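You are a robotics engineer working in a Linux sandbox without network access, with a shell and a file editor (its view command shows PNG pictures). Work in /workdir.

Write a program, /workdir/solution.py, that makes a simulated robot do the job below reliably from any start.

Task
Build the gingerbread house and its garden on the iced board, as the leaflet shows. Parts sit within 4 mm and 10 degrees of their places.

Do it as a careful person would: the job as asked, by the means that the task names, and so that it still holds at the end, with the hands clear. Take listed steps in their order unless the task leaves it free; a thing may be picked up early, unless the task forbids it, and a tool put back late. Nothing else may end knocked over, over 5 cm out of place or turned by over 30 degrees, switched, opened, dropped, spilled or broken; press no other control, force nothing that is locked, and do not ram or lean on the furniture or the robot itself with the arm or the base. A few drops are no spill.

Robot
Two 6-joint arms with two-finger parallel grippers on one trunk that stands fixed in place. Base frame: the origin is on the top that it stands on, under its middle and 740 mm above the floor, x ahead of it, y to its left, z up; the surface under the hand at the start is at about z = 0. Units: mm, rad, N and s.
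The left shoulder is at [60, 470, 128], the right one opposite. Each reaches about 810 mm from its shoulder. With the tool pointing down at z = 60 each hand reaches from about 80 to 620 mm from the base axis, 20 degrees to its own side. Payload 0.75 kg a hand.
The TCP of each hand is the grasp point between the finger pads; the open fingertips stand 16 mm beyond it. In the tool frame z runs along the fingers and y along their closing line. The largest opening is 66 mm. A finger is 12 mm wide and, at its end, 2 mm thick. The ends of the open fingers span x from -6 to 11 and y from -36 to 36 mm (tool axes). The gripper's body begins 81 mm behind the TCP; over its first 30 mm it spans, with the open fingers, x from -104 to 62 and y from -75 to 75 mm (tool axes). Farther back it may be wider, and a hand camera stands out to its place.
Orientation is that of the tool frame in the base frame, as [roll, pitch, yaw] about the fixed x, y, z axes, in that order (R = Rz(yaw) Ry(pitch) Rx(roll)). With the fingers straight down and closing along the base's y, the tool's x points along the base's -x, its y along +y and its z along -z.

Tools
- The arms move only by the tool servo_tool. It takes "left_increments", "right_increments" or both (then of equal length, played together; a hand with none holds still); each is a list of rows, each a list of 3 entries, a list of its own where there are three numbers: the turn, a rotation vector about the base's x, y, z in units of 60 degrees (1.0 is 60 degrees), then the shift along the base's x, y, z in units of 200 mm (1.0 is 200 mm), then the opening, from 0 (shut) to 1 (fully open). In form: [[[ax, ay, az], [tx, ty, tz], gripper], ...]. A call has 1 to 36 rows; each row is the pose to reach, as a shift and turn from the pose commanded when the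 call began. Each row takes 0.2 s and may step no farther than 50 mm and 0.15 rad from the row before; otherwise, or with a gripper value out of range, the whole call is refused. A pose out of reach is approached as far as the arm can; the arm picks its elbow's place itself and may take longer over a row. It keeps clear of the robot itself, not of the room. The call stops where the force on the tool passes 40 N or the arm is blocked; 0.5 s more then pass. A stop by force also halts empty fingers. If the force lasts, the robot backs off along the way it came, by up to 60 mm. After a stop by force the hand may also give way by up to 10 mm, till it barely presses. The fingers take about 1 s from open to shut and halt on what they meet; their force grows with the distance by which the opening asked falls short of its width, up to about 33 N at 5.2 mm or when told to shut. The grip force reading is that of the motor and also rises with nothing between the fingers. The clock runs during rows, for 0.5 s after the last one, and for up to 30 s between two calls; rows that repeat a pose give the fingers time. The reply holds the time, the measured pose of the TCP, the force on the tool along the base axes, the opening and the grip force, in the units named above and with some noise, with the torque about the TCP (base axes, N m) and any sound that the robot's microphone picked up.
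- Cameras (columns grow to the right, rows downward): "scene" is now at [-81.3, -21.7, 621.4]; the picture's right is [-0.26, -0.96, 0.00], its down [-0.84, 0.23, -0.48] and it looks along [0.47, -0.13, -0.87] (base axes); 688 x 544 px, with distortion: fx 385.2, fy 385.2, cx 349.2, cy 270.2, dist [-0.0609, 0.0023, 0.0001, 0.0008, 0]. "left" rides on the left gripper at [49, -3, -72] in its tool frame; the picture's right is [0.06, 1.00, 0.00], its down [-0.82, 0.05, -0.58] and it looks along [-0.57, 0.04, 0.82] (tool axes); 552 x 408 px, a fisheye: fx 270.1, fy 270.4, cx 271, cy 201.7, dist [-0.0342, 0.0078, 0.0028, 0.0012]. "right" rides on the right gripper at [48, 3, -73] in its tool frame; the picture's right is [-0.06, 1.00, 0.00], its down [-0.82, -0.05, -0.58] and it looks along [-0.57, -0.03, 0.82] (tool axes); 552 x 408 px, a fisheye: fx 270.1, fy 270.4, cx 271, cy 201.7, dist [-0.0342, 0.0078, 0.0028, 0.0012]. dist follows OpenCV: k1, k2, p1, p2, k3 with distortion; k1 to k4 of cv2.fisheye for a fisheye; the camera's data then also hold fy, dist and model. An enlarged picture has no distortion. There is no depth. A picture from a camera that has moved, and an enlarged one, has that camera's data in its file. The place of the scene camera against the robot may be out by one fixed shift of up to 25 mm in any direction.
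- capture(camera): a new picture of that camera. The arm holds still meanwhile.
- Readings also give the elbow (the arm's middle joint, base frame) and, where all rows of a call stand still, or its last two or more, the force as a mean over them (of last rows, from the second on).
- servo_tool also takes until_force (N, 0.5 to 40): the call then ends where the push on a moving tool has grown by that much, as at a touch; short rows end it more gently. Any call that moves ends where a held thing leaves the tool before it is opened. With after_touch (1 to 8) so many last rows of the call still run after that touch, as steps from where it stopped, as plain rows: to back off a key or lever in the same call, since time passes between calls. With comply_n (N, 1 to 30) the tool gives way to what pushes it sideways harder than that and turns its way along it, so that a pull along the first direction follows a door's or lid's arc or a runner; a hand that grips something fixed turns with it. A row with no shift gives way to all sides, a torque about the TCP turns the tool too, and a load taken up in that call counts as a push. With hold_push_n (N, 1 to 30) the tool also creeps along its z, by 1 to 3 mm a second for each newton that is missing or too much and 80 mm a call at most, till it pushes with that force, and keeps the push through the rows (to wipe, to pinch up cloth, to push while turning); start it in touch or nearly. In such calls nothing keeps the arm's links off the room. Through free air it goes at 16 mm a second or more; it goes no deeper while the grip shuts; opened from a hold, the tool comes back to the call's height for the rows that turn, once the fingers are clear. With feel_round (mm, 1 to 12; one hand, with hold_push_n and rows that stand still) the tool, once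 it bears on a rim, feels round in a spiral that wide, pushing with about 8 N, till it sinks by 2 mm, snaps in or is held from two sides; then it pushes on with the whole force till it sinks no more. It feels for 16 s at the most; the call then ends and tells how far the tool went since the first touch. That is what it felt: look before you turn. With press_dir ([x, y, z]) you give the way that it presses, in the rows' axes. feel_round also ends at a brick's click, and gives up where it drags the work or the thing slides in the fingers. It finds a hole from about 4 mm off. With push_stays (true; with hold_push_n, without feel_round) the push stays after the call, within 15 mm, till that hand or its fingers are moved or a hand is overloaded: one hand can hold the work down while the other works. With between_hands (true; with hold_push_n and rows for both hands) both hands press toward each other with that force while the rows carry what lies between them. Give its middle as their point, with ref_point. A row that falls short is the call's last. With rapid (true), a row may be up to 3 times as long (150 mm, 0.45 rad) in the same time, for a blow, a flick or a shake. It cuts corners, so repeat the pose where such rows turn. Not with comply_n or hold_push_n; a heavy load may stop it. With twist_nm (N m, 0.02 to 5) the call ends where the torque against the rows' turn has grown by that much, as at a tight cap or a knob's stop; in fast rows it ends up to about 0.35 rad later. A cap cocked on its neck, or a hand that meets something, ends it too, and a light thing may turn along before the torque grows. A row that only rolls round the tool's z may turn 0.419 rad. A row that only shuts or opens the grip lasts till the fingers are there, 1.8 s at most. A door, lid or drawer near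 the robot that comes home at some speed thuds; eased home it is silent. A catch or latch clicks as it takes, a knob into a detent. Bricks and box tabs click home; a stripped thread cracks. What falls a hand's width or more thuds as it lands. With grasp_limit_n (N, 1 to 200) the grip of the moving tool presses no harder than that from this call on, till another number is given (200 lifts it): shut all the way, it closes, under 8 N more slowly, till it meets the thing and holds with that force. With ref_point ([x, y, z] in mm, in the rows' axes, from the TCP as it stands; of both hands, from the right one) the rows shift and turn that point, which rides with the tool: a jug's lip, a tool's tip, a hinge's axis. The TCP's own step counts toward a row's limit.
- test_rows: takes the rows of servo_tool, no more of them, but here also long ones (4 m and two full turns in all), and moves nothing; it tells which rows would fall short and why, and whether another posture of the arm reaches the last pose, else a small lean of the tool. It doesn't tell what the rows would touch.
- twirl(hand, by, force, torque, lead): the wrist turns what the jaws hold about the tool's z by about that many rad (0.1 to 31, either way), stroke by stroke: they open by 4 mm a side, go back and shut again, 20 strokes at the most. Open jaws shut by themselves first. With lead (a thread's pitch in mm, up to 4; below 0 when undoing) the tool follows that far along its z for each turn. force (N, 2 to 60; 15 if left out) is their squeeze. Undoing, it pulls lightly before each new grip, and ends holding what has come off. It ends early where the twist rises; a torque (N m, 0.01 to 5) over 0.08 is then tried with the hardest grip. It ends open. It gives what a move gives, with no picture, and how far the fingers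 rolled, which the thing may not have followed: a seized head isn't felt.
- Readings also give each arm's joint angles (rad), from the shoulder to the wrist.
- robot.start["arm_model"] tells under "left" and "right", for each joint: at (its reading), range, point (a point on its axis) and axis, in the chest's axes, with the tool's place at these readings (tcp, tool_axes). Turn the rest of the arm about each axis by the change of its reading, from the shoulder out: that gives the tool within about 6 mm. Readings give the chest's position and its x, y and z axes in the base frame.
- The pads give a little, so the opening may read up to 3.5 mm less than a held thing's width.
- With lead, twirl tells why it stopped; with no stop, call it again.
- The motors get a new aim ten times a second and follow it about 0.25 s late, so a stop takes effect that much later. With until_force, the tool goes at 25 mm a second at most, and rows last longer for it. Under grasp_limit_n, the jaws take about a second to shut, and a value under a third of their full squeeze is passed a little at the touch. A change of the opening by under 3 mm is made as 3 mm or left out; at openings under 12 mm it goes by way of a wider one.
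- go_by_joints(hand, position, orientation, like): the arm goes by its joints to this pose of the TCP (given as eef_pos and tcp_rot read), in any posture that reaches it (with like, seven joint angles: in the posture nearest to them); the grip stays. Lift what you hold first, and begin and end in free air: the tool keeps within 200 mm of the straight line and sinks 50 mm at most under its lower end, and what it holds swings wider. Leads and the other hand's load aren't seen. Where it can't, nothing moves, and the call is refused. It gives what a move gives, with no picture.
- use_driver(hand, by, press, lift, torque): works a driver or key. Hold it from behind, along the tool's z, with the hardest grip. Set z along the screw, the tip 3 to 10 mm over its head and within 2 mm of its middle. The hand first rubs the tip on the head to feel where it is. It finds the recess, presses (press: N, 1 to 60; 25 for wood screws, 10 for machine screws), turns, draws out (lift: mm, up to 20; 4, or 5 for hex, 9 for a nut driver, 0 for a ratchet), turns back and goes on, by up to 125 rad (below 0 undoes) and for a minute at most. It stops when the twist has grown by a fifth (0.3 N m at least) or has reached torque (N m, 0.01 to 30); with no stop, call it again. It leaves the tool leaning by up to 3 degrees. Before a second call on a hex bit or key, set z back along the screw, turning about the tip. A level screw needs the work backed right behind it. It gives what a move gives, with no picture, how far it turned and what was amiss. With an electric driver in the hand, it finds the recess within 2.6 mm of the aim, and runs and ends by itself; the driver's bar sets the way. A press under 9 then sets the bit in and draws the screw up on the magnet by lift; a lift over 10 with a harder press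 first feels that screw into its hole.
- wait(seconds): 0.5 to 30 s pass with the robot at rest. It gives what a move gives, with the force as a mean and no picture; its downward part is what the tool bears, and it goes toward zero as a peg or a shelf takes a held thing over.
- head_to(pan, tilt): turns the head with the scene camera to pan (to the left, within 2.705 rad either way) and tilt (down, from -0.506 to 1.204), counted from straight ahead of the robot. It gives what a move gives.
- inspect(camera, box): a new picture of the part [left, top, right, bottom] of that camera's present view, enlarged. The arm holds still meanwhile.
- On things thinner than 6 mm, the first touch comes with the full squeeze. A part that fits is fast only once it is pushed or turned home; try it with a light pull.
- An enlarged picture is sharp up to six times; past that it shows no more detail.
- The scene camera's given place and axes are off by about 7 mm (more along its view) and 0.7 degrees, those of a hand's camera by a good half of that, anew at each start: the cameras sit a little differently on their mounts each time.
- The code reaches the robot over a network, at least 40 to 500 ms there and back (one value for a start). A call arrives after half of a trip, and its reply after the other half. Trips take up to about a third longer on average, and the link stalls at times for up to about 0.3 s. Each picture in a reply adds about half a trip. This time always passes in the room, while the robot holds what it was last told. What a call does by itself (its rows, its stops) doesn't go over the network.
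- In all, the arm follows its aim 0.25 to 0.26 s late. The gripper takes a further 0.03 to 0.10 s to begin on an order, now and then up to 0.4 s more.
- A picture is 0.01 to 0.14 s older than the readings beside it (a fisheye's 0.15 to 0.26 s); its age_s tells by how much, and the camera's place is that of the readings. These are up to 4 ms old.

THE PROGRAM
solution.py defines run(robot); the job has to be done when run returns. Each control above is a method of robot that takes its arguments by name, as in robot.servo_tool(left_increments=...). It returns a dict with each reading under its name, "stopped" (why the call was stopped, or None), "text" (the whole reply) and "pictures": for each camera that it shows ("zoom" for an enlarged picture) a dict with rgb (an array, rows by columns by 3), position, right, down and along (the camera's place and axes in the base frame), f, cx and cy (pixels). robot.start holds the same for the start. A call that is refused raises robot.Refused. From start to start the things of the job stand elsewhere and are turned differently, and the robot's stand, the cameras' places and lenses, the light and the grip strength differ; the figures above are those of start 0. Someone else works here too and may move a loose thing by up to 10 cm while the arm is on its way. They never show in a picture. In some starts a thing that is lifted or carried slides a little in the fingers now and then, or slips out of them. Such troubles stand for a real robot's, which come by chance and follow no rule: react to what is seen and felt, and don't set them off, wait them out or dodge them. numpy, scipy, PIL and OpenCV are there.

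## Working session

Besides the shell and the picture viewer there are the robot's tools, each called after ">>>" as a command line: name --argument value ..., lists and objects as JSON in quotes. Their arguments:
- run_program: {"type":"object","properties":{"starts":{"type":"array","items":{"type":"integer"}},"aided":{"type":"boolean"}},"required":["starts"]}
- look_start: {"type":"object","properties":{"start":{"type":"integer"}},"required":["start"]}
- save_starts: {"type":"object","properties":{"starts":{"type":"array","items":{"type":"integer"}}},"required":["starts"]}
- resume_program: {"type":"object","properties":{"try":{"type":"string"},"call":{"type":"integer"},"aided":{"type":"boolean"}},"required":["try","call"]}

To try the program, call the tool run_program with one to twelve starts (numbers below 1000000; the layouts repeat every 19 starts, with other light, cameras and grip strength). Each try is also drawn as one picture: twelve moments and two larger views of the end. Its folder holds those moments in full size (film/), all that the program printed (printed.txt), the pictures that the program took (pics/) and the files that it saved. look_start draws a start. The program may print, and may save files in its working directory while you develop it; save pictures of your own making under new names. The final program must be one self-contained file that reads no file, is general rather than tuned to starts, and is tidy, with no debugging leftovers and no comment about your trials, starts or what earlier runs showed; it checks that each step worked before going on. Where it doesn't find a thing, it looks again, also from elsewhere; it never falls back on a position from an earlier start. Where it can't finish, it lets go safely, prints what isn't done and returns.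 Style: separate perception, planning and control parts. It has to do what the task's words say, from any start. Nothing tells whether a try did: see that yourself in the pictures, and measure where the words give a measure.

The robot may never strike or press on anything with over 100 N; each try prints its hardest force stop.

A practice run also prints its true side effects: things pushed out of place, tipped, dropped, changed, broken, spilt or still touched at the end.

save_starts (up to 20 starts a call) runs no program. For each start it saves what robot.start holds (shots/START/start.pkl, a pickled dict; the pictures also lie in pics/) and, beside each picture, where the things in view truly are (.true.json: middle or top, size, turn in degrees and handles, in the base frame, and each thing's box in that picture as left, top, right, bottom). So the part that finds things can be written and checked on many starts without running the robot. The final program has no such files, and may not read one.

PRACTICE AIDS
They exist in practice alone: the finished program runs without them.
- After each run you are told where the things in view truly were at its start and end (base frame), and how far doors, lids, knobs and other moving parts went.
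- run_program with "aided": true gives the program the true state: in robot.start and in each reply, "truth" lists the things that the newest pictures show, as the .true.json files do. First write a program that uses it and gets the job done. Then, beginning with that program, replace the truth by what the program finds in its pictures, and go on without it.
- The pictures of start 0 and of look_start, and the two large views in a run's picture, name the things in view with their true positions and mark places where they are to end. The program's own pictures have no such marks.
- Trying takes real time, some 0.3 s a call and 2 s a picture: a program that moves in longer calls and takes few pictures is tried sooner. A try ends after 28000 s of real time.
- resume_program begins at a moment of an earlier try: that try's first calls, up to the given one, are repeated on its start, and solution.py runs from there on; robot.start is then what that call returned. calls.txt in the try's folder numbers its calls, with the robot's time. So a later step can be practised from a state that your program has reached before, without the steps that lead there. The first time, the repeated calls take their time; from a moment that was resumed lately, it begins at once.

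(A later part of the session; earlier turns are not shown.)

```bash
cd /workdir; sed -n 1,290p src/70_job.py
```

```text
# ======================================================================================================================
# The job
# ======================================================================================================================

def misplacement(part, goal):
    """How far a part is from a goal, as a share of what the task allows."""
    twists = np.array([between(pose, part.world) for pose in goal @ symmetries(part.name)])
    distance = np.linalg.norm(part.centre - apply(goal, part.shape.centre))
    angle = np.linalg.norm(twists[:, 3:5] if is_round(part.name) else twists[:, 3:], axis=1).min()
    return max(distance / 4, angle / (10 * DEG))


class Job:
    TRIES, HOVER = 10, 13.0

    def __init__(self, robot):
        self.robot, self.scene, self.seats = robot, Scene(), leaflet_seats()
        self.arms = [Arm(robot, side) for side in ARM_SIDES]
        self.columns = [Thing("mast")] + [Thing("pedestal", shift(*arm.linkage.shoulder[:2])) for arm in self.arms]
        self.head, self.clutter, self.advanced = None, np.zeros(Heights.SIZE, np.float32), 0
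        self.tries = dict.fromkeys((seat.label for seat in self.seats), 0)

    # Getting ready

    def wake(self):
        """Bring the arms out of the scene camera's way, find the things, and learn the arms' errors."""
        for arm in self.arms:
            rise = np.linspace(0, max(245 - arm.tool.pose[2, 3], 0), 3)
            with contextlib.suppress(Setback):
                arm.follow([arm.linkage.raised(arm.joints, rise), [arm.home]], BRISK)
            arm.eye = Eye(self.robot, arm.side, arm.hand)
            self.scene.grippers += [arm.hand, *arm.fingers]
        for pan, tilt in ((0, 1.05), (0, 1.15), (-0.3, 1.05), (0.3, 1.05), (0, 0.9)):
            if self.scene.board.lost:
                self.robot.head_to(pan=pan, tilt=tilt)
                self.head = Eye(self.robot, "scene")
                self.scene.search(self.head, [self.scene.board])
        if self.scene.board.lost:
            raise Setback("the board isn't to be seen")
        self.scene.level(self.head)
        self.take_stock()
        for arm in self.arms:
            self.calibrate(arm)

    def calibrate(self, arm):
        """Learn where the hand's camera sits from the fingers, and the arm's errors from the board."""
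        for _ in range(14):
            if len(arm.model.sightings) < 6:
                with contextlib.suppress(Setback):
                    self.travel(arm, self.planner(arm).vantage(arm, self.scene.board.centre))
                    if not arm.eye.settled:
                        self.align_eye(arm)
                    if not self.take_bearings(arm):
                        self.take_stock()
        self.take_stock()
        if len(arm.model.sightings) < 3:
            raise Setback(f"the {arm.side} hand's camera doesn't find the board")

    def take_bearings(self, arm):
        """Let the arm's model learn from a picture of the board. Tells whether the board was seen."""
        arm.rest()
        board, arm.tool.doubt = self.scene.board, spread(15, 4)
        fit = Fit([arm.tool], [(arm.eye.view(board.points), [board])], self.scene.bodies)
        spans = np.array([0, 0, 0, 9, 9, 6]) / (1 + len(arm.model.sightings) / 2)
        seen = verdict(fit.scan(arm.eye.frame.world, spans).refine((20, 12, 8, 5, 3)), [board])
        if seen:
            fit.accept()
            arm.model.learn(arm.joints, arm.tool.pose, arm.tool.doubt)
        LOG("calibrate", arm.side, seen, fit.departure() / np.repeat([1, DEG], 3), fit=fit)
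        arm.correct(np.eye(4))
        return seen

    def align_eye(self, arm):
        arm.eye.frame.doubt = spread(3.5, 0.8)
        for opening in (20, 42, FULL_OPENING):
            arm.open(opening)
            arm.rest()
            ends = box((-15, 15), np.multiply(SIDES, opening / 2 + 18), (-22, 22), BLACK)[0]
            fit = Fit([arm.eye.frame], [(arm.eye.view(apply(arm.tool.pose, ends)), arm.fingers)], arm.fingers)
            if verdict(fit.seek(arm.eye.frame.world, (9, 9, 8, 0, 0, 0)), arm.fingers):
                fit.accept()
                arm.eye.settled = True
            else:
                fit.undo()
            LOG("align", arm.side, fit.departure() / np.repeat([1, DEG], 3), fit=fit)

    # Looking and moving

    def take_stock(self):
        """With the arms out of the way, check the known things, search for lost ones and map what else is about."""
        for arm in sorted(self.arms, key=self.check_cargo) * 3:
            if np.abs(arm.joints - arm.home).max() > 0.05:
                with contextlib.suppress(Setback):
                    self.travel(arm, arm.home)
            self.check_cargo(arm)
        view = self.head.view()
        self.scene.review(self.head, view)
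        self.clutter = Heights.of_clutter(Novelty(view, self.scene.bodies), self.columns)

    def check_cargo(self, arm):
        if arm.cargo and arm.width < 0.4 * arm.grasp.widths:
            self.scene.lose(arm.cargo)
            arm.cargo = None
        return arm.cargo is not None

    def hunt(self, name):
        """Search for the lost parts of a name, standing or fallen: with the scene camera, then with the hands' own."""
        parts, board = [part for part in self.scene.things if part.name == name and part.lost], self.scene.board
        around = apply(board.world, [(0, 160, 0), (-210, 110, 0), (210, 110, 0), (0, -60, 0)])
        self.scene.search(self.head, parts, fallen=True)
        for target in [place for part in parts for place in part.haunts[:1]] + list(around):
            if all(part.lost for part in parts):
                with contextlib.suppress(Setback):
                    eye = self.overlook(target).eye
                    for fallen in (False, True):
                        self.scene.search(eye, parts, fallen)
                self.take_stock()

    def overlook(self, place):
        """Bring a hand's camera over a place, with the fingers out of its view. Gives the arm."""
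        for arm in sorted(self.arms, key=lambda arm: np.linalg.norm(arm.linkage.shoulder - place)):
            if (joints := self.planner(arm).vantage(arm, place, (0.1, 0.3))) is not None:
                arm.opening = FULL_OPENING
                self.travel(arm, joints)
                self.sight(arm, place[None], [])
                return arm
        raise Setback("no hand can look there")

    def study(self, part):
        """Fix the pose of a part that may lie anyhow from two cameras. If they disagree, search again from above."""
        views = [self.head.view(surroundings(part.points, 25))]
        arm = self.overlook(part.centre)
        if not self.triangulate(arm, part, views):
            self.scene.lose(part)
            if self.scene.examine(arm.eye, part, part.haunts[0] + 14 * UP, fallen=True):
                self.triangulate(arm, part, views)
        self.take_stock()

    def triangulate(self, arm, part, views):
        """Fit a part to earlier views and to a new one from a hand. Tells whether they agree on it."""
        views = [*views, *self.sight(arm, surroundings(part.points, 7), [arm.eye])]
        part.doubt_place(8, 6)
        LOG("shot", self, arm, part, views)
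        fit = Fit([part, arm.tool], [(view, [part]) for view in views], self.scene.known)
        fit.seek(shift(*part.centre), (18, 18, 20, 0, 0, 0))
        LOG("study", part.name, fit.departure()[:6] / np.repeat([1, DEG], 3), to_twist(part.pose), fit=fit, part=part)
        agreed = False not in [verdict(fit, [part], view) for view in views]
        if not agreed:
            fit.undo()
        return agreed

    def planner(self, arm=None, without=None, planned=()):
        """A planner among the planned and known things but one; for one arm's moves, the other hand is among them."""
        bodies = [*self.columns, *planned, *(self.scene.bodies if arm else self.scene.known)]
        bodies = [body for body in bodies if body is not without and not (arm and body.rides_on(arm.tool))]
        return Planner(Heights(self.clutter, bodies), self.arms)

    def travel(self, arm, joints, descend=True):
        if joints is None:
            raise Setback("the place is out of reach")
        cargo = apply(arm.cargo.pose, skin(arm.cargo.name)) if arm.cargo else np.zeros((0, 3))
        legs = self.planner(arm).route(arm, arm.joints, joints, arm.opening or arm.width, cargo)
        if legs is None and joints is arm.home:
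            legs = [arm.linkage.raised(arm.joints, np.arange(0.0, 181, 20)), [joints]]
        if legs is None:
            arm.mishaps.append(joints)
            raise Setback("there is no free way")
        arm.follow(legs[:None if descend else 2], STEADY if arm.cargo else BRISK)

    def sight(self, arm, focus, eyes):
        """Pictures of some points, with the tool's pose and doubt as the arm's model gives them."""
        arm.rest()
        arm.correct(np.eye(4))
        arm.tool.doubt = arm.model.doubt(arm.joints) + spread(0.6, 0.15)
        return [eye.view(surroundings(focus, 18)) for eye in eyes]

    def sight_both(self, arm, focus):
        return self.sight(arm, focus, (arm.eye, self.head))

    def sight_board(self, arm, focus):
        """Pictures of some points by the board, from which the poses of the board and the tool are corrected.

        Where too little of the board shows, the parts on it count too.
        """
        board, views = self.scene.board, self.sight_both(arm, focus)
        members = self.scene.members(board)
        board.doubt_rest(1)
        fit = Fit([board, arm.tool], [(view, [board]) for view in views], self.scene.bodies).refine()
        if not all(verdict(fit, [board], view) for view in views):
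            fit.undo()
            fit = Fit([board, arm.tool], [(view, members) for view in views], self.scene.bodies).refine()
        LOG("  board", fit.departure()[:6] / np.repeat([1, DEG], 3), arm=arm, fit=fit)
        if verdict(fit, members) is False:
            fit.undo()
            raise Setback("the board isn't where it was")
        fit.accept()
        return views

    def locate(self, arm, part, views, **search):
        """Correct the poses of a part and of the tool from pictures. Gives the verdict on the part."""
        LOG("shot", self, arm, part, views)
        held = part.parent in [other.tool for other in self.arms]
        if held:
            carry = carry_twist(shift(*-PAD) @ part.pose)
            part.doubt = carry @ spread((1, 0.4, 1), 1 if part.name in BISCUITS else 2) @ carry.T
        else:
            part.doubt_rest(2)
        sights = [(view, [part] + arm.fingers * (view.mount is None)) for view in views]
        fit = Fit([part, arm.tool], sights, self.scene.bodies)
        fit.seek(part.parent.pose @ shift(*PAD), (16, 0, 16, 0, 12, 0), **search) if held else fit.refine()
        verdicts = [verdict(fit, [part], view) for view in views]
        seen = any(verdicts) or (False if False in verdicts else None)
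        LOG("locate", part.name, seen, fit.departure()[:6] / np.repeat([1, DEG], 3), arm=arm, fit=fit, part=part)
        fit.accept() if seen else fit.undo()
        arm.trust_look()
        return seen

    # Handling a part

    def take(self, arm, part, grasp, way):
        """Grip a part, coming from the side to which the way points."""
        arm.opening = opening = min(grasp.widths + 2 * FINGER_GAP, FULL_OPENING)
        self.travel(arm, arm.joints_for(shift(*way) @ part.world @ grasp.poses))
        if self.locate(arm, part, self.sight(arm, part.points, [arm.eye])) is False:
            arm.mishaps.append(arm.joints)
            if part.showing is None and part.parent is None:
                self.scene.lose(part)
            raise Setback(f"the {part.name} isn't where it was")
        tool = part.world @ grasp.poses
        arm.glide([shift(*way) @ tool, tool], SLOW)
        arm.settle(tool, shift(*PAD), (1.8, 1.3, 1.8))
        if np.linalg.norm(arm.miss(tool, shift(*PAD))[:3]) < 3.5:
            arm.shut(squeeze(part.name))
        LOG("gripped", part.name, arm.width, grasp.widths, arm.miss(tool, shift(*PAD)) / np.repeat([1, DEG], 3))
        if abs(arm.width - grasp.widths + 0.5) > 2.5 + 0.05 * grasp.widths:
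            arm.mishaps.append(arm.joints)
            arm.open(opening)
            arm.glide([shift(*way) @ arm.tool.pose], SLOW)
            raise Setback(f"the fingers missed the {part.name}")
        slide = arm.miss(tool, shift(*PAD)) * (1, 0, 1, 0, 1, 0)
        part.parent, part.pose = arm.tool, inverse(grasp.poses @ shift(*PAD) @ from_twist(slide) @ shift(*-PAD))
        arm.cargo, arm.grasp, arm.displays, part.haunts = part, grasp, 0, []

    def release(self, arm, way):
        arm.cargo = None
        arm.open(arm.grasp.widths + 2 * FINGER_GAP)
        arm.glide([shift(*way) @ arm.tool.pose], SLOW)

    def look_at_cargo(self, arm, goal, sight, **search):
        """Find how the cargo sits in the fingers. Tells whether it has slid since the last look."""
        part, before = arm.cargo, arm.cargo.pose
        if not self.check_cargo(arm):
            raise Setback(f"the {part.name} slipped out")
        views = sight(arm, np.r_[part.points, apply(goal, part.shape.points)])
        arm.tool.doubt = arm.tool.doubt + spread(0.015 * np.linalg.norm((goal - part.world)[:3, 3]), 0)
        if self.locate(arm, part, views, **search) is False:
            raise Setback(f"the {part.name} isn't seen in the fingers")
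        return np.abs(between(before, part.pose) / np.repeat([1, DEG], 3)).max() > 3

    def display(self, arm):
        """Show the cargo to the scene camera, in case it has slid far."""
        self.travel(arm, self.planner(arm).display(arm, self.head))
        self.look_at_cargo(arm, arm.cargo.world, self.sight_both, leans=(0, -22, 22, -44, 44),
                           shifts=((0, 0, 0), (0, 0, 18), (-18, 0, 9), (18, 0, 9)), margin=7)
        arm.displays += 1

    def set_down(self, arm, goal, aside, parent):
        """Carry the cargo over its goal, line it up by sight, lower it and let go."""
        part, way, sight = arm.cargo, way_out(goal), self.sight_board if parent else self.sight_both
        place = Frame(goal)
        place.attach(parent)

        def tool(height, offset=0):
            return shift(*height * way + offset) @ place.world @ inverse(part.pose)

        for descend in (False, True):
            self.travel(arm, arm.joints_for(tool(self.HOVER, aside)), descend)
            self.scene.suspect(apply(goal, part.shape.centre), part.shape.radius)
            slid = self.look_at_cargo(arm, place.world, sight, margin=7 + 8 * arm.displays)
            if slid and (part.name in BISCUITS or np.isinf(self.planner(arm).costs(arm, place.world[None], arm.held))):
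                raise Setback(f"the {part.name} has slid in the fingers")
        along = aside @ goal[:3, 0] * goal[:3, 0]
        stages = tool(self.HOVER, along), tool(4.5, along), tool(0.6)
        arm.settle(stages[0], part.pose, (1.2, 1.0, 3))
        for before, stage in zip(stages, stages[1:]):
            if np.abs(arm.miss(before, part.pose)[:2]).max() < 3:
                arm.glide([stage], GENTLE, touching=True)
            LOG("lowered", part.name, arm.miss(stage, part.pose) / np.repeat([1, DEG], 3))
```

```bash
cd /workdir; sed -n 290,530p src/70_job.py
```

```text
            LOG("lowered", part.name, arm.miss(stage, part.pose) / np.repeat([1, DEG], 3))
            if arm.miss(stage, part.pose)[2] > 3.5:
                arm.mishaps.append(arm.joints)
                arm.glide([stages[0]], SLOW)
                raise Setback(f"the {part.name} didn't go home")
        part.parent, part.pose, part.showing = parent, place.pose, np.inf
        self.release(arm, arm.grasp.lifts * way)
        if self.locate(arm, part, sight(arm, part.points)) is False:
            raise Setback(f"the {part.name} didn't stay")
        LOG("placed", part.name, between(place.world, part.world) / np.repeat([1, DEG], 3))

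    def hand_over(self, plan):
        giver, part = plan.arm, plan.arm.cargo
        self.travel(giver, giver.joints_for(plan.goal @ inverse(part.pose)))
        self.look_at_cargo(giver, plan.goal, self.sight_both)
        self.take(plan.taker, part, plan.taking, -60 * (part.world @ plan.taking.poses)[:3, 2])
        self.release(giver, -60 * giver.tool.pose[:3, 2])

    def carry_out(self, part, plan, aside=np.zeros(3)):
        if not plan.arm:
            raise Setback(f"the {part.name} can't be brought there")
        arm, board = plan.arm, self.scene.board
        LOG("plan", part.name, arm.side, plan.kind, plan.cost, to_twist(plan.grasp.poses), plan.grasp.lifts)
        if not arm.cargo:
            part.source = part.world
            self.scene.confirm(self.head, part)
            if part.lost:
                raise Setback(f"the {part.name} has moved")
            way = way_out(part.world)
            self.take(arm, part, plan.grasp, plan.grasp.lifts * way)
            arm.glide([shift(*20 * way) @ arm.tool.pose], SLOW)
        if plan.kind == "hand":
            self.hand_over(plan)
        else:
            self.set_down(arm, plan.goal, board.pose[:3, :3] @ aside, board if plan.kind == "seat" else None)

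    def holds(self, part, planner):
        """The ways in which each arm holds a part or could take it."""
        return {arm: arm.held for arm in self.arms if arm.cargo is part} or planner.holds(part)

    def cargo(self):
        return [arm.cargo for arm in self.arms if arm.cargo]

    def attempt(self, label, action, *arguments):
        """Try an action, after a look at whatever is still in a hand, and take stock."""
        LOG("step", label, job=self)
        try:
            for arm in self.arms:
                if arm.cargo:
                    self.display(arm)
            action(*arguments)
        except Setback as setback:
            print(f"{label}: {setback}")
        self.take_stock()

    def stow(self, part, planned=()):
        """Put a part out of the way: a biscuit back where it came from, and else upright on a free place."""
        holds, planner = self.holds(part, self.planner(without=part)), self.planner(without=part, planned=planned)
        goals = part.source @ symmetries(part.name) if part.name in BISCUITS else planner.free_poses(part.name)
        self.carry_out(part, planner.direct(holds, goals, "top"))

    def lay_down(self, arm):
        """Without a look, lower the cargo onto a free place as it sits in the fingers, or back where it came from."""
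        part, planner = arm.cargo, self.planner(arm)
        goals = np.r_[planner.free_poses(part.name, TOOL_DOWN @ part.pose), part.source @ symmetries(part.name)]
        if (plan := planner.direct({arm: arm.held}, goals, "top")).arm:
            self.travel(arm, arm.joints_for(shift(z=30) @ plan.goal @ plan.grasp.poses))
            arm.glide([shift(z=3) @ plan.goal @ plan.grasp.poses], GENTLE, touching=True)
            self.scene.lose(part)
            self.release(arm, 60 * UP)

    # Bringing the board within reach

    def preview(self, distance):
        """The board, this far forward, with the tall parts on it."""
        board = Thing("board", self.scene.board.pose @ shift(y=distance))
        return [board] + [Thing(seat.name, seat.pose, board) for seat in self.seats if not is_low(seat.name)]

    def awkwardness(self, distance):
        """The greatest cost of reaching a low seat beside the house, with the board this far forward."""
        planned = self.preview(distance)
        planner = Planner(Heights(self.clutter, self.columns + planned), self.arms)
        return max(planner.direct({arm: grasps_of(seat.name) for arm in self.arms},
                                  planned[0].pose @ seat.pose @ symmetries(seat.name)[:2], "seat").cost
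                   for seat in self.seats if is_low(seat.name))

    def advance(self):
        """How far the board has to go forward, short of racks and clutter, for all of its seats to be in reach."""
        best = self.awkwardness(0), 0
        if best[0] > 2.5:
            racks = Heights(self.clutter, [thing for thing in self.scene.known if thing.name in RACK_LOADS])
            for distance in range(20, 181, 20):
                lead = apply(self.scene.board.pose, [(x, 115 + distance, 0) for x in np.linspace(-132, 132, 45)])
                if best[0] < 0.9 or not racks.is_bare(lead, 1).all():
                    break
                best = min(best, (self.awkwardness(distance), distance))
        return best[1]

    def make_way(self, distance):
        """Clear a part out of the board's way or, with none left there, push the board."""
        def is_ahead(part):
            across, along, _ = apply(inverse(self.scene.board.pose), part.points).T
            return ((np.abs(across) < 140) & (along > 0) & (along < distance + 160)).any()

        ahead = self.cargo() or [part for part in self.scene.known if part.name in LOOSE_PARTS and is_ahead(part)]
        if ahead:
            self.stow(ahead[0], self.preview(distance) + self.preview(distance + 60)[:1])
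        else:
            self.push_board(distance)

    def brace(self, plan):
        """Set a hand down where a push on the board begins."""
        if not plan.arm:
            raise Setback("the board can't be pushed")
        board, arm, handle, rise = self.scene.board, plan.arm, plan.grasp.poses, shift(z=plan.grasp.lifts)
        LOG("slide", plan.cost, arm.side, to_twist(handle))
        arm.opening = plan.grasp.widths + 2 * FINGER_GAP
        self.travel(arm, arm.joints_for(rise @ board.pose @ handle))
        self.sight_board(arm, apply(board.pose @ handle, [(-50, -50, 16), (50, 50, 16)]))
        arm.trust_look()
        arm.glide([rise @ board.pose @ handle, board.pose @ handle], SLOW)
        arm.settle(board.pose @ handle, shift(*PAD), (2, 2, 1.5))

    def push_board(self, distance):
        """Slide the board along its length with the fingertips, in one stroke, as each start jolts what is on it."""
        board, (pushes, lead), plans = self.scene.board, board_handles(distance > 0), []
        motion = shift(*distance * board.pose[:3, 1])
        load = [Thing(part.name, motion @ part.world) for part in self.scene.members(board)[1:]]
        after, end = Planner(Heights(self.clutter, self.columns + load), self.arms), motion @ board.pose @ shift(y=lead)
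        for sides, handles in pushes.items():
            holds = {arm: handles._replace(costs=after.costs(arm, end[None], handles)[0])
                     for arm in self.arms if arm.side in sides}
            plans.append(self.planner().direct(holds, board.pose[None], "push"))
        for plan in plans:
            self.brace(plan)
        glide_together({plan.arm: end @ plan.grasp.poses for plan in plans}, 2 * GENTLE)
        board.pose, board.showing, self.advanced = motion @ board.pose, np.inf, self.advanced + distance
        for plan in plans:
            plan.arm.glide([shift(z=rise) @ board.pose @ plan.grasp.poses for rise in (0, plan.grasp.lifts)], SLOW)

    # The leaflet's steps

    def goal_of(self, seat):
        return self.scene.board.world @ seat.pose

    def filler(self, seat, slack=1):
        """The part that sits in a seat, if one does."""
        return next((part for part in self.scene.known if part.name == seat.name and part not in self.cargo()
                     and misplacement(part, self.goal_of(seat)) < slack), None)

    def slack(self, seat):
        """A part has to sit well within its bounds at first. One that is built on or won't sit better is let be."""
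        later = self.seats[self.seats.index(seat) + 1:]
        return 1.6 if self.tries[seat.label] >= 4 else 1 if any(self.tries[other.label] for other in later) else 0.8

    def next_seat(self):
        """The first empty seat, or the first for the part in a hand."""
        names = [part.name for part in self.cargo()]
        return next((seat for seat in self.seats
                     if seat.name in (names or [seat.name]) and not self.filler(seat, self.slack(seat))), None)

    def spare_parts(self, seat):
        """The parts that could fill a seat. One that is in a hand or in the seat's way is the only choice."""
        seated = [self.filler(other, 1.6) for other in self.seats if other is not seat]
        parts = [part for part in self.scene.known if part.name == seat.name and part not in seated]
        place = apply(self.goal_of(seat), SHAPES[seat.name].centre)
        return self.cargo() or [part for part in parts if np.linalg.norm(part.centre - place) < 18] or parts

    def fill(self, seat):
        """Bring a part to a seat, or a stage nearer to it."""
        if self.scene.board.lost:
            raise Setback("the board isn't to be seen")
        if not self.cargo() and any(part.lost and part.name == seat.name for part in self.scene.things):
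            self.hunt(seat.name)
        for part in self.spare_parts(seat):
            if part.haunts and part.parent is None:
                self.study(part)
        options = []
        for part in self.spare_parts(seat):
            planner = self.planner(without=part)
            holds = self.holds(part, planner)
            plan = planner.plan(seat.name, holds, self.goal_of(seat))
            options.append((part, planner.rescue(part, holds) if part.haunts and not plan.arm else plan))
        if not options:
            raise Setback(f"no {seat.name} is to be seen")
        self.carry_out(*min(options, key=lambda option: option[1].cost), seat.aside)

    def build(self):
        """Fill the seats in their order, until all are filled or one has had all of its tries."""
        while (seat := self.next_seat()) and self.tries[seat.label] < self.TRIES:
            self.tries[seat.label] += 1
            self.attempt(seat.label, self.fill, seat)

    def check_work(self):
        """Look closely at all that is on the board."""
        for thing in self.scene.group(self.scene.board):
            thing.showing = np.inf
        self.take_stock()

    def let_go(self):
        """Put down whatever is still in a hand."""
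        for part in self.cargo() * 2:
            if part in self.cargo():
                self.attempt(part.name, self.stow, part)
        for arm in self.arms:
            if arm.cargo:
                with contextlib.suppress(Setback):
                    self.lay_down(arm)
                self.take_stock()

    def finish(self):
        self.check_work()
        self.build()
        self.let_go()

    def do(self):
        self.wake()
        for _ in range(self.TRIES):
            if not self.scene.board.lost and (distance := self.advance()):
                self.attempt("board", self.make_way, distance)
            else:
                break
        self.build()
        self.finish()
        if self.advanced > 40:
            self.attempt("board", self.push_board, 25 - self.advanced)
            self.finish()

    def report(self):
        missing = [seat.label for seat in self.seats if not self.filler(seat)]
        print("Not done: " + ", ".join(missing) if missing else "The house and its garden are built.")


def run(robot):
    job = Job(robot)
    try:
        job.do()
    except Setback as setback:
        print(f"Can't begin: {setback}")
    job.report()
```

```bash
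cd /workdir; python dev/chk.py '026_*'; cat lg.sh; cat dev/chk.py
```

```text
026_start75 left wall 1.6 | right fence 1.5 | man 1.4 | chimney 1.4 tilt 0
026_start76 left wall 2.1 | snowman 1.9 | left roof 1.9 | right fence 1.8 tilt 0
026_start77 left roof 1.9 | left tree 1.8 | left red gumdrop 1.7 | window gable 1.6 tilt 0
026_start78 right red gumdrop 2.3 | left roof 2.1 | window gable 1.4 | left wall 1.3 tilt 0
026_start79 left fence 2.3 | right tree 2.0 | left wall 1.9 | right roof 1.6 tilt 0
026_start80 left wall 1.9 | left fence 1.8 | left red gumdrop 1.8 | window gable 1.6 tilt 0
026_start81 chimney 2.1 | left wall 2.1 | right red gumdrop 1.7 | right fence 1.4 tilt 0
026_start82 right wall 2.6 | left roof 2.4 | door gable 2.1 | window gable 2.0 tilt 0
026_start83 snowman 99.0 | right tree 99.0 | right red gumdrop 99.0 | right fence 99.0 tilt 0
026_start84 left wall 2.2 | left roof 1.6 | left tree 1.5 | right tree 1.4 tilt 0
026_start85 chimney 2.0 | right red gumdrop 1.7 | left tree 1.5 | right wall 1.3 tilt 0
026_start86 left wall 4.3 | chimney 3.1 | right wall 2.8 | right roof 2.8 tilt 0
#!/bin/bash
# lg.sh run from to
awk -v a=${2:-0} -v b=${3:-99999} '{ if ($2 ~ /^c[0-9]+$/) c=substr($2,2)+0; if (c>=a && c<=b) print }' /workdir/runs/$1/log.txt | grep -v " calibrate \| learn \| align \|   seek " | sed -e 's/^ *[0-9]* c/c/' -e 's/  */ /g' -e 's/\[ /[/g' -e 's/ \]/]/g' | cut -c1-${4:-200}
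# chk.py <run glob>: errors of the last true poses against the seats, and a montage of the end pictures
import sys, glob, pickle, numpy as np, cv2, re
sys.path.insert(0, '/workdir')
src = ''.join(open(f).read() for f in sorted(glob.glob('/workdir/src/[0-9]*.py'))); exec(src)
ims = []
for run in sorted(glob.glob('/workdir/runs/' + sys.argv[1])):
    T = []
    try:
        f = open(run + '/truth.pkl', 'rb')
        while True: T.append(pickle.load(f))
    except (EOFError, FileNotFoundError): pass
    out = []
    for seat in leaflet_seats() if T else []:
        for n, things in T[::-1]:
            b = [t for t in things if 'board' in t['name']]
            if not b: continue
            B = shift(*b[0]['centre'][:2]) @ turn(z=b[0]['yaw'] * DEG)
            c = apply(B @ seat.pose, SHAPES[seat.name].centre)
            near = [t for t in things if t['name'].endswith(seat.name) and np.linalg.norm(t['centre'] - c) < 20]
            if near:
                e = (near[0]['centre'] - c); out.append((np.linalg.norm(e - (0, 0, .7)), near[0]['tilt'], seat.label)); break
        else: out += [(99, 0, seat.label)] * ('yellow' not in seat.name and 'green' not in seat.name)
    if out: print(run.split('/')[-1], ' | '.join('%s %.1f' % (l, e) for e, t, l in sorted(out)[::-1][:4]), 'tilt', max(t for e, t, l in out if 'roof' not in l))
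    im = cv2.imread(run + '/film.png'); 
    log = open(run + '/calls.txt').read()
    pics = sorted(glob.glob(run + '/pics/*_zoom.png'), key=lambda p: int(p.split('/')[-1].split('_')[0]))[-40:]
    def score(p):
        h = cv2.cvtColor(cv2.imread(p), cv2.COLOR_BGR2HSV); m = (h[..., 0] > 92) & (h[..., 0] < 115) & (h[..., 1] > 35) & (h[..., 2] > 110)
        edge = m[:4].any() or m[-4:].any() or m[:, :4].mean() > .02 or m[:, -4:].mean() > .02
        return (not edge) * (m.mean() > .06)
    p = next((p for p in pics[::-1] if score(p)), pics[-1]); im = cv2.imread(p); im = cv2.resize(im, (380, int(380 * im.shape[0] / im.shape[1])), interpolation=cv2.INTER_AREA)
    tile = np.zeros((400, 380, 3), np.uint8); tile[:min(400, len(im))] = im[:400]
    cv2.putText(tile, run.split('start')[-1] + ' ' + p.split('/')[-1][:3], (4, 18), 0, .6, (0, 255, 255), 2); ims.append(tile)
ims += [ims[0] * 0] * (-len(ims) % 4)
cv2.imwrite('/workdir/v/a.png', np.vstack([np.hstack(ims[i:i + 4]) for i in range(0, len(ims), 4)]))
```

```bash
cd /workdir; ls runs/026_start83; cat runs/026_start83/printed.txt | head -40; grep -n "roof" runs/026_start83/log*.txt | head -60
```

```text
calls.txt
film
film.png
fits
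log.txt
pics
printed.txt
shots
solution.py
state
truth.pkl
window gable: the window gable has slid in the fingers
right roof: the roof didn't stay
right roof: the roof didn't go home
right roof: a move was stopped: stopped in row 16 (right hand): the held thing left the tool; the commanded pose is now the measured one
right roof: the roof can't be brought there
right roof: the roof can't be brought there
right roof: the roof can't be brought there
right roof: the roof can't be brought there
right roof: the roof can't be brought there
right roof: the roof can't be brought there
right roof: the roof can't be brought there
Not done: right roof, chimney, left tree, right tree, snowman, man, left red gumdrop, right red gumdrop, left yellow gumdrop, right yellow gumdrop, left green gumdrop, right green gumdrop, left fence, right fence
real 1223 s, robot calls 1008 s, cpu 146 s
4:  39 c14 examine roof [128.  92.   0.] 0.99 0.98 #4 895/912
5:  42 c15 examine roof [ 79. 243.   0.] 0.99 0.97 #5 884/916
152: 681 c203 step left roof
153: 681 c203 plan roof left seat 0.13 [ 8.   0.  23.3 -0.  -2.7 -0. ] 30
155: 685 c204 confirm roof True [-0.   0.  -0.1 -0.   0.  -0. ] #77 888/920
156: 694 c207 locate roof True [-0.2 -0.5  0.1  0.  -0.  -0.1] corr [-0.4  0.2  0.9  0.   0.   0. ] #78 599/626 ERR [0.2 1.1 0. ] tilt 0/0
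158: 699 c209 gripped roof 16.40 18 [ 0.8  0.8  1.5 -0.   0.3  0.3]
161: 717 c214 locate roof True [ 0.2  0.2 -1.1 -0.8  0.6  1.1] corr [ 2.3  3.8  2.4  0.  -0.2 -0. ] #80 126/197 | 623/670 34/37 7/15 ERR [-2.6  4.5 -2.5] tilt 39/40
164: 731 c218 locate roof True [-0.3  0.2  0.3 -0.4  0.2  0.4] corr [ 1.   0.5  0.6  0.1 -0.3 -0. ] #82 120/202 | 558/641 46/49 11/14 ERR [-0.8  1.2 -1.2] tilt 40/40
166: 737 c220 lowered roof [ 0.4  0.6  0.   0.  -0.1 -0.2]
167: 738 c221 lowered roof [ 0.3  0.9 -0.1  0.  -0.1 -0.1]
169: 748 c226 locate roof True [-0.   0.7  0.5  0.7  0.1  0.6] corr [ 0.2 -0.   0.2 -0.1 -0.3  0.1] #84 439/487 | 734/773 59/60 23/25 ERR [0.1 0.4 0.1] tilt 40/40
170: 748 c226 placed roof [-0.   0.7  0.5  0.7  0.1  0.6]
180: 764 c231 agreement roof 0.78 inf
182: 768 c232 confirm roof True [-0.1  0.1 -0.1  0.  -0.   0. ] #88 744/772
183: 769 c232 step right roof
184: 769 c232 plan roof left seat 0.82 [-5.4 -5.4 24.7 -0.9  2.2  0.4] 30
186: 772 c233 confirm roof True [ 0.  0. -0.  0. -0. -0.] #89 888/908
187: 786 c236 locate roof True [0.2 0.4 0.1 0.  0.  0.1] corr [ 0.9 -0.9  1.   0.1 -0.  -0.2] #90 636/679 ERR [-0.2 -3.   0.1] tilt 0/0
189: 790 c238 gripped roof 16.80 18 [ 0.3  0.6 -0.7 -0.3  0.  -0.1]
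192: 817 c244 locate roof True [ 0.6  1.  -0.7  0.2 -0.3 -0.2] corr [ 0.3  2.9  5.9  0.  -0.3 -0.1] #92 604/683 | 178/191 0/0 0/0 ERR [ 1.5  6.3 -3.3] tilt 40/40
195: 831 c248 locate roof True [-0.3 -0.  -0.1 -0.1  0.2  0.3] corr [ 0.4  0.3  0.5  0.2 -0.2 -0.2] #94 368/424 | 132/149 0/0 0/0 ERR [ 0.1  0.3 -0.2] tilt 41/41
197: 836 c250 lowered roof [ 1.9  0.6 -0.3  0.1  0.3 -0.2]
198: 839 c251 lowered roof [ 0.5  0.4  2.5  0.3 -0.2  0.1]
200: 849 c256 locate roof False [-0.2 -0.4 -0.5 -0.2 -0.7  0.4] corr [-0.1 -0.3  0.3  0.  -0.  -0. ] #96 26/570 | 10/325 0/0 0/0 ERR [61.3 -1.2 50.1] tilt 39/40
201:     PRINT right roof: the roof didn't stay
208: 864 c260 agreement roof 0.59 inf
210: 868 c261 confirm roof False [ -1.8 -10.7  -1.6  -5.6   0.4   4.6] #99 50/733
211: 871 c262 examine roof [ 422. -587.    0.] 0.87 0.03 #100 24/878
212: 874 c263 examine roof [ 285. -476.    0.] 0.82 0.01 #101 8/890
213: 878 c264 examine roof [ 441. -136.    0.] 0.90 0.27 #102 136/510
214: 881 c265 examine roof [ 439. -463.    0.] 0.58 0.03 #103 24/826
215: 881 c265 step right roof
216: 901 c267 examine roof [ 409. -133.   -0.] 0.95 0.98 #104 856/875
218: 917 c272 study roof [-0.2  0.   0.3 -0.  -0.  -0. ] [ 426.2 -133.6   15.3    0.3   -0.    -0.1] #105 854/879 | 697/745 ERR [-1.4 -1.4  0.3] tilt 15/15
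219: 926 c274 plan roof right seat 0.14 [-2.5  0.7 25.9  0.4  2.7 -0.1] 30
221: 929 c275 confirm roof True [ 0.1 -0.1 -0.2  0.   0.  -0. ] #106 852/877
222: 937 c278 locate roof True [-0.7 -0.2  0.5 -0.2  0.3 -0.2] corr [ 0.  -0.   0.2 -0.  -0.  -0. ] #107 717/766 ERR [-1.9 -1.6  0.6] tilt 15/15
224: 942 c280 gripped roof 16.40 18 [ 0.1 -1.   0.9 -0.  -0.3  0.1]
227: 962 c285 locate roof True [ 0.7 -1.  -0.7 -1.3 -0.2 -0.1] corr [ 0.4  2.3  0.3  0.1 -0.1  0.1] #109 324/398 | 596/632 15/42 0/0 ERR [ 2.2  1.1 -0.8] tilt 40/40
230: 975 c289 locate roof True [-0.6 -0.2  0.6 -0.3 -0.  -0.4] corr [-0.1  1.5  0.  -0.  -0.  -0.1] #111 325/423 | 543/577 27/51 0/0 ERR [ 0.8  0.1 -0.4] tilt 40/40
232: 978 c290 lowered roof [-3.1  3.1  1.4  0.4  0.6  0.3]
233: 978 c290 lowered roof [-3.1  3.1  5.3  0.4  0.6  0.3]
234:     PRINT right roof: the roof didn't go home
244:1003 c296 step right roof
246:     PRINT right roof: a move was stopped: stopped in row 16 (right hand): the held thing left the tool; the commanded pose is now the measured one
250:1027 c303 examine roof [ 366. -111.    0.] 0.90 0.00 #116 0/394
251:1030 c304 examine roof [ 422. -587.    0.] 0.87 0.02 #117 18/878
252:1032 c305 examine roof [ 287. -473.    0.] 0.82 0.00 #118 0/876
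253:1035 c306 examine roof [ 439. -463.    0.] 0.58 0.02 #119 20/825
254:1035 c306 step right roof
255:1053 c308 examine roof [ 344. -107.   14.] 0.96 0.99 #120 176/177
257:1067 c313 study roof [ 0.6  0.   0.6 -0.1  0.1  0. ] [ 346.1 -105.6   33.1    3.1   -0.2   -0. ] #121 176/177 | 165/167 ERR [-0.5 -0.3  0.9] tilt 180/180
258:     PRINT right roof: the roof can't be brought there
259:1080 c316 step right roof
261:1092 c321 study roof [-0.  0. -0.  0.  0. -0.] [ 346.1 -105.6   33.1    3.1   -0.2   -0. ] #122 176/177 | 165/166 ERR [-0.6 -0.3  0.9] tilt 180/180
262:     PRINT right roof: the roof can't be brought there
263:1103 c324 step right roof
265:1112 c329 study roof [-0.1 -0.  -0.2  0.   0.  -0. ] [ 346.  -105.6   33.3    3.1   -0.2   -0. ] #123 176/177 | 165/166 ERR [-0.7 -0.3  0.7] tilt 180/180
266:     PRINT right roof: the roof can't be brought there
```

View /workdir/v/a.png

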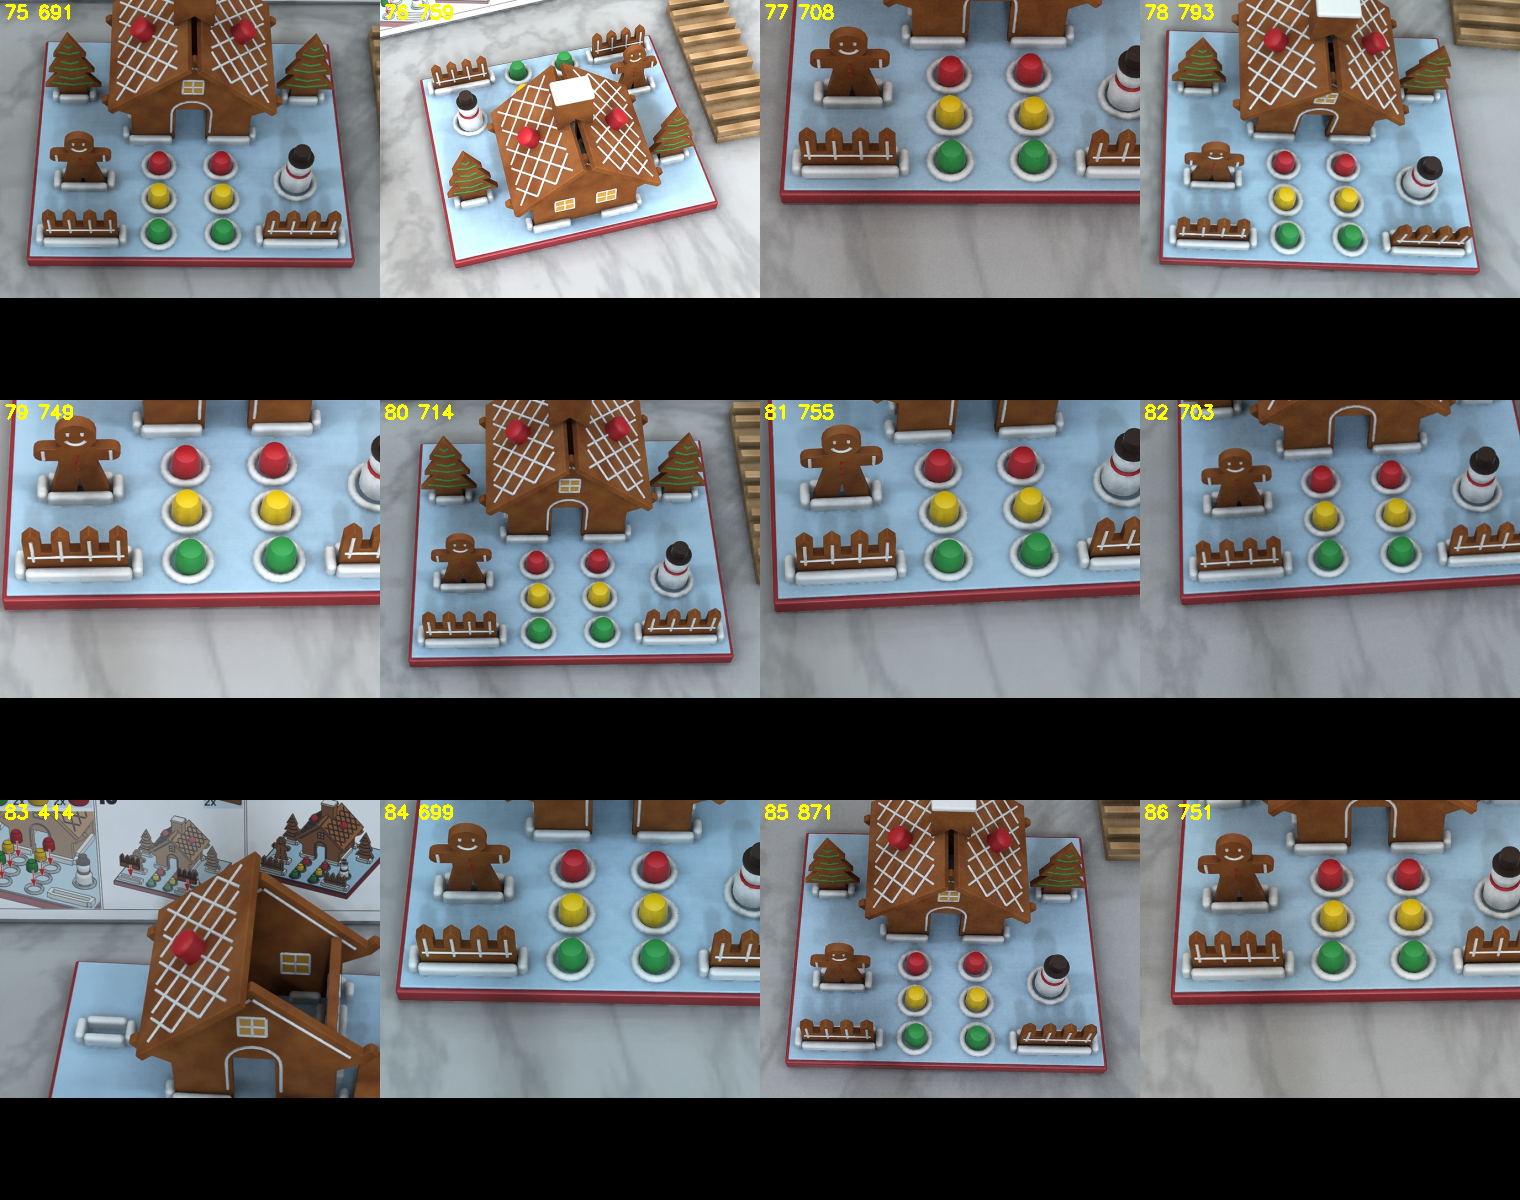

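```bash
cd /workdir; ./lg.sh 026_start83 232 300 230; cat show.py
```

```text
c232 confirm roof True [-0.1 0.1 -0.1 0. -0. 0.] #88 744/772
c232 step right roof
c232 plan roof left seat 0.82 [-5.4 -5.4 24.7 -0.9 2.2 0.4] 30
c233 confirm roof True [0. 0. -0. 0. -0. -0.] #89 888/908
c236 locate roof True [0.2 0.4 0.1 0. 0. 0.1] corr [0.9 -0.9 1. 0.1 -0. -0.2] #90 636/679 ERR [-0.2 -3. 0.1] tilt 0/0
c237 settle left [-0.3 0.6 -1.8 -0.1 0.3 0.3]
c238 gripped roof 16.80 18 [0.3 0.6 -0.7 -0.3 0. -0.1]
c244 board [-0.3 0.6 0.1 0. 0. 0.] corr [-0.5 -0.1 0.3 0. -0.2 -0.] #91 418/420 | 430/451
c244 locate roof True [0.6 1. -0.7 0.2 -0.3 -0.2] corr [0.3 2.9 5.9 0. -0.3 -0.1] #92 604/683 | 178/191 0/0 0/0 ERR [1.5 6.3 -3.3] tilt 40/40
c248 board [0.3 -0.6 0. 0. 0. 0.1] corr [-0.1 -0.2 0.4 0. -0.1 -0.] #93 278/304 | 141/147
c248 locate roof True [-0.3 -0. -0.1 -0.1 0.2 0.3] corr [0.4 0.3 0.5 0.2 -0.2 -0.2] #94 368/424 | 132/149 0/0 0/0 ERR [0.1 0.3 -0.2] tilt 41/41
c249 settle left [1.1 -0.1 -2.7 0. 0.6 -0.2]
c250 lowered roof [1.9 0.6 -0.3 0.1 0.3 -0.2]
c251 lowered roof [0.5 0.4 2.5 0.3 -0.2 0.1]
c256 board [-0. 0. 0. 0. 0. -0.] corr [-0.1 -0.3 0.3 0. -0.1 -0.] #95 244/291 | 116/233
c256 locate roof False [-0.2 -0.4 -0.5 -0.2 -0.7 0.4] corr [-0.1 -0.3 0.3 0. -0. -0.] #96 26/570 | 10/325 0/0 0/0 ERR [61.3 -1.2 50.1] tilt 39/40
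 PRINT right roof: the roof didn't stay
c258 agreement board 0.76 0.82
c259 confirm board True [-0. 0.1 -0.1 0. -0. -0.1] #97 575/612
c259 agreement door gable 0.89 inf
c260 confirm door gable True [-1. -0.2 -0. 0.1 0. -0.1] #98 163/176
c260 agreement roof 0.59 inf
c261 confirm roof False [-1.8 -10.7 -1.6 -5.6 0.4 4.6] #99 50/733
c262 examine roof [422. -587. 0.] 0.87 0.03 #100 24/878
c263 examine roof [285. -476. 0.] 0.82 0.01 #101 8/890
c264 examine roof [441. -136. 0.] 0.90 0.27 #102 136/510
c265 examine roof [439. -463. 0.] 0.58 0.03 #103 24/826
c265 step right roof
c267 examine roof [409. -133. -0.] 0.95 0.98 #104 856/875
c272 study roof [-0.2 0. 0.3 -0. -0. -0.] [426.2 -133.6 15.3 0.3 -0. -0.1] #105 854/879 | 697/745 ERR [-1.4 -1.4 0.3] tilt 15/15
c274 plan roof right seat 0.14 [-2.5 0.7 25.9 0.4 2.7 -0.1] 30
c275 confirm roof True [0.1 -0.1 -0.2 0. 0. -0.] #106 852/877
c278 locate roof True [-0.7 -0.2 0.5 -0.2 0.3 -0.2] corr [0. -0. 0.2 -0. -0. -0.] #107 717/766 ERR [-1.9 -1.6 0.6] tilt 15/15
c279 settle right [-0.6 -1. 0.1 0.1 0.1 -0.1]
c280 gripped roof 16.40 18 [0.1 -1. 0.9 -0. -0.3 0.1]
c285 board [0. -0.1 0. 0. 0. 0.] corr [-0.4 0.3 0.2 -0.1 -0.1 0.] #108 54/62 | 255/354
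c285 locate roof True [0.7 -1. -0.7 -1.3 -0.2 -0.1] corr [0.4 2.3 0.3 0.1 -0.1 0.1] #109 324/398 | 596/632 15/42 0/0 ERR [2.2 1.1 -0.8] tilt 40/40
c289 board [0.1 -0.2 0. 0. -0. 0.] corr [-0.3 0.3 0.4 -0.1 -0.1 -0.] #110 41/61 | 227/293
c289 locate roof True [-0.6 -0.2 0.6 -0.3 -0. -0.4] corr [-0.1 1.5 0. -0. -0. -0.1] #111 325/423 | 543/577 27/51 0/0 ERR [0.8 0.1 -0.4] tilt 40/40
c289 settle right [-0.6 -0.9 -0.1 -0.5 0. -0.4]
c290 lowered roof [-3.1 3.1 1.4 0.4 0.6 0.3]
c290 lowered roof [-3.1 3.1 5.3 0.4 0.6 0.3]
 PRINT right roof: the roof didn't go home
c293 agreement wall 0.82 inf
c294 confirm wall True [0. 0. -0. -0. 0. -0.] #112 21/24
c294 agreement door gable 0.87 inf
c295 confirm door gable True [-0.2 0.3 -0. 0.1 -0. -0.1] #113 257/273
c295 agreement window gable 0.88 inf
c296 confirm window gable True [-0.6 -0. -0. 0.1 -0. -0.1] #114 240/261
c296 step right roof
c297 !! stopped in row 16 (right hand): the held thing left the tool; the commanded pose is now the measured one stopped in row 16 (right hand): the held thing left the tool; the commanded pose is now the measured one
 PRINT right roof: a move was stopped: stopped in row 16 (right hand): the held thing left the tool; the commanded pose is now the measured one
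import sys,glob,cv2,numpy as np
d=glob.glob('/workdir/runs/'+sys.argv[1]+'*')[0] if '_' not in sys.argv[1] else '/workdir/runs/'+sys.argv[1]
sc=float(sys.argv[2]); ims=[]
for n in sys.argv[3:]:
    im=cv2.imread(f'{d}/fits/{int(n):03d}.jpg'); im=cv2.resize(im,None,fx=sc,fy=sc,interpolation=cv2.INTER_AREA)
    cv2.putText(im,n,(4,18),0,.6,(0,255,255),2); ims.append(im)
rows=[[]]
for im in ims:
    if sum(i.shape[1] for i in rows[-1])+im.shape[1]>1560 and rows[-1]: rows.append([])
    rows[-1].append(im)
rows=[np.hstack(r) for r in rows]; W=max(r.shape[1] for r in rows)
cv2.imwrite('/workdir/v/a.png',np.vstack([np.pad(r,((0,0),(0,W-r.shape[1]),(0,0))) for r in rows]))
```

```bash
cd /workdir; python show.py 026_start83 0.75 93 94 95 96 110 111; sed -n 246,258p runs/026_start83/calls.txt | cut -c1-260
```

```text
246 413.9 s wait
247 413.9 s inspect
248 414.1 s inspect
249 416.3 s servo_tool
250 417.3 s servo_tool
251 418.4 s servo_tool
252 419.4 s servo_tool
253 421.0 s servo_tool
254 422.1 s wait
255 422.1 s inspect
256 422.3 s inspect
257 428.9 s servo_tool
258 428.9 s inspect
```

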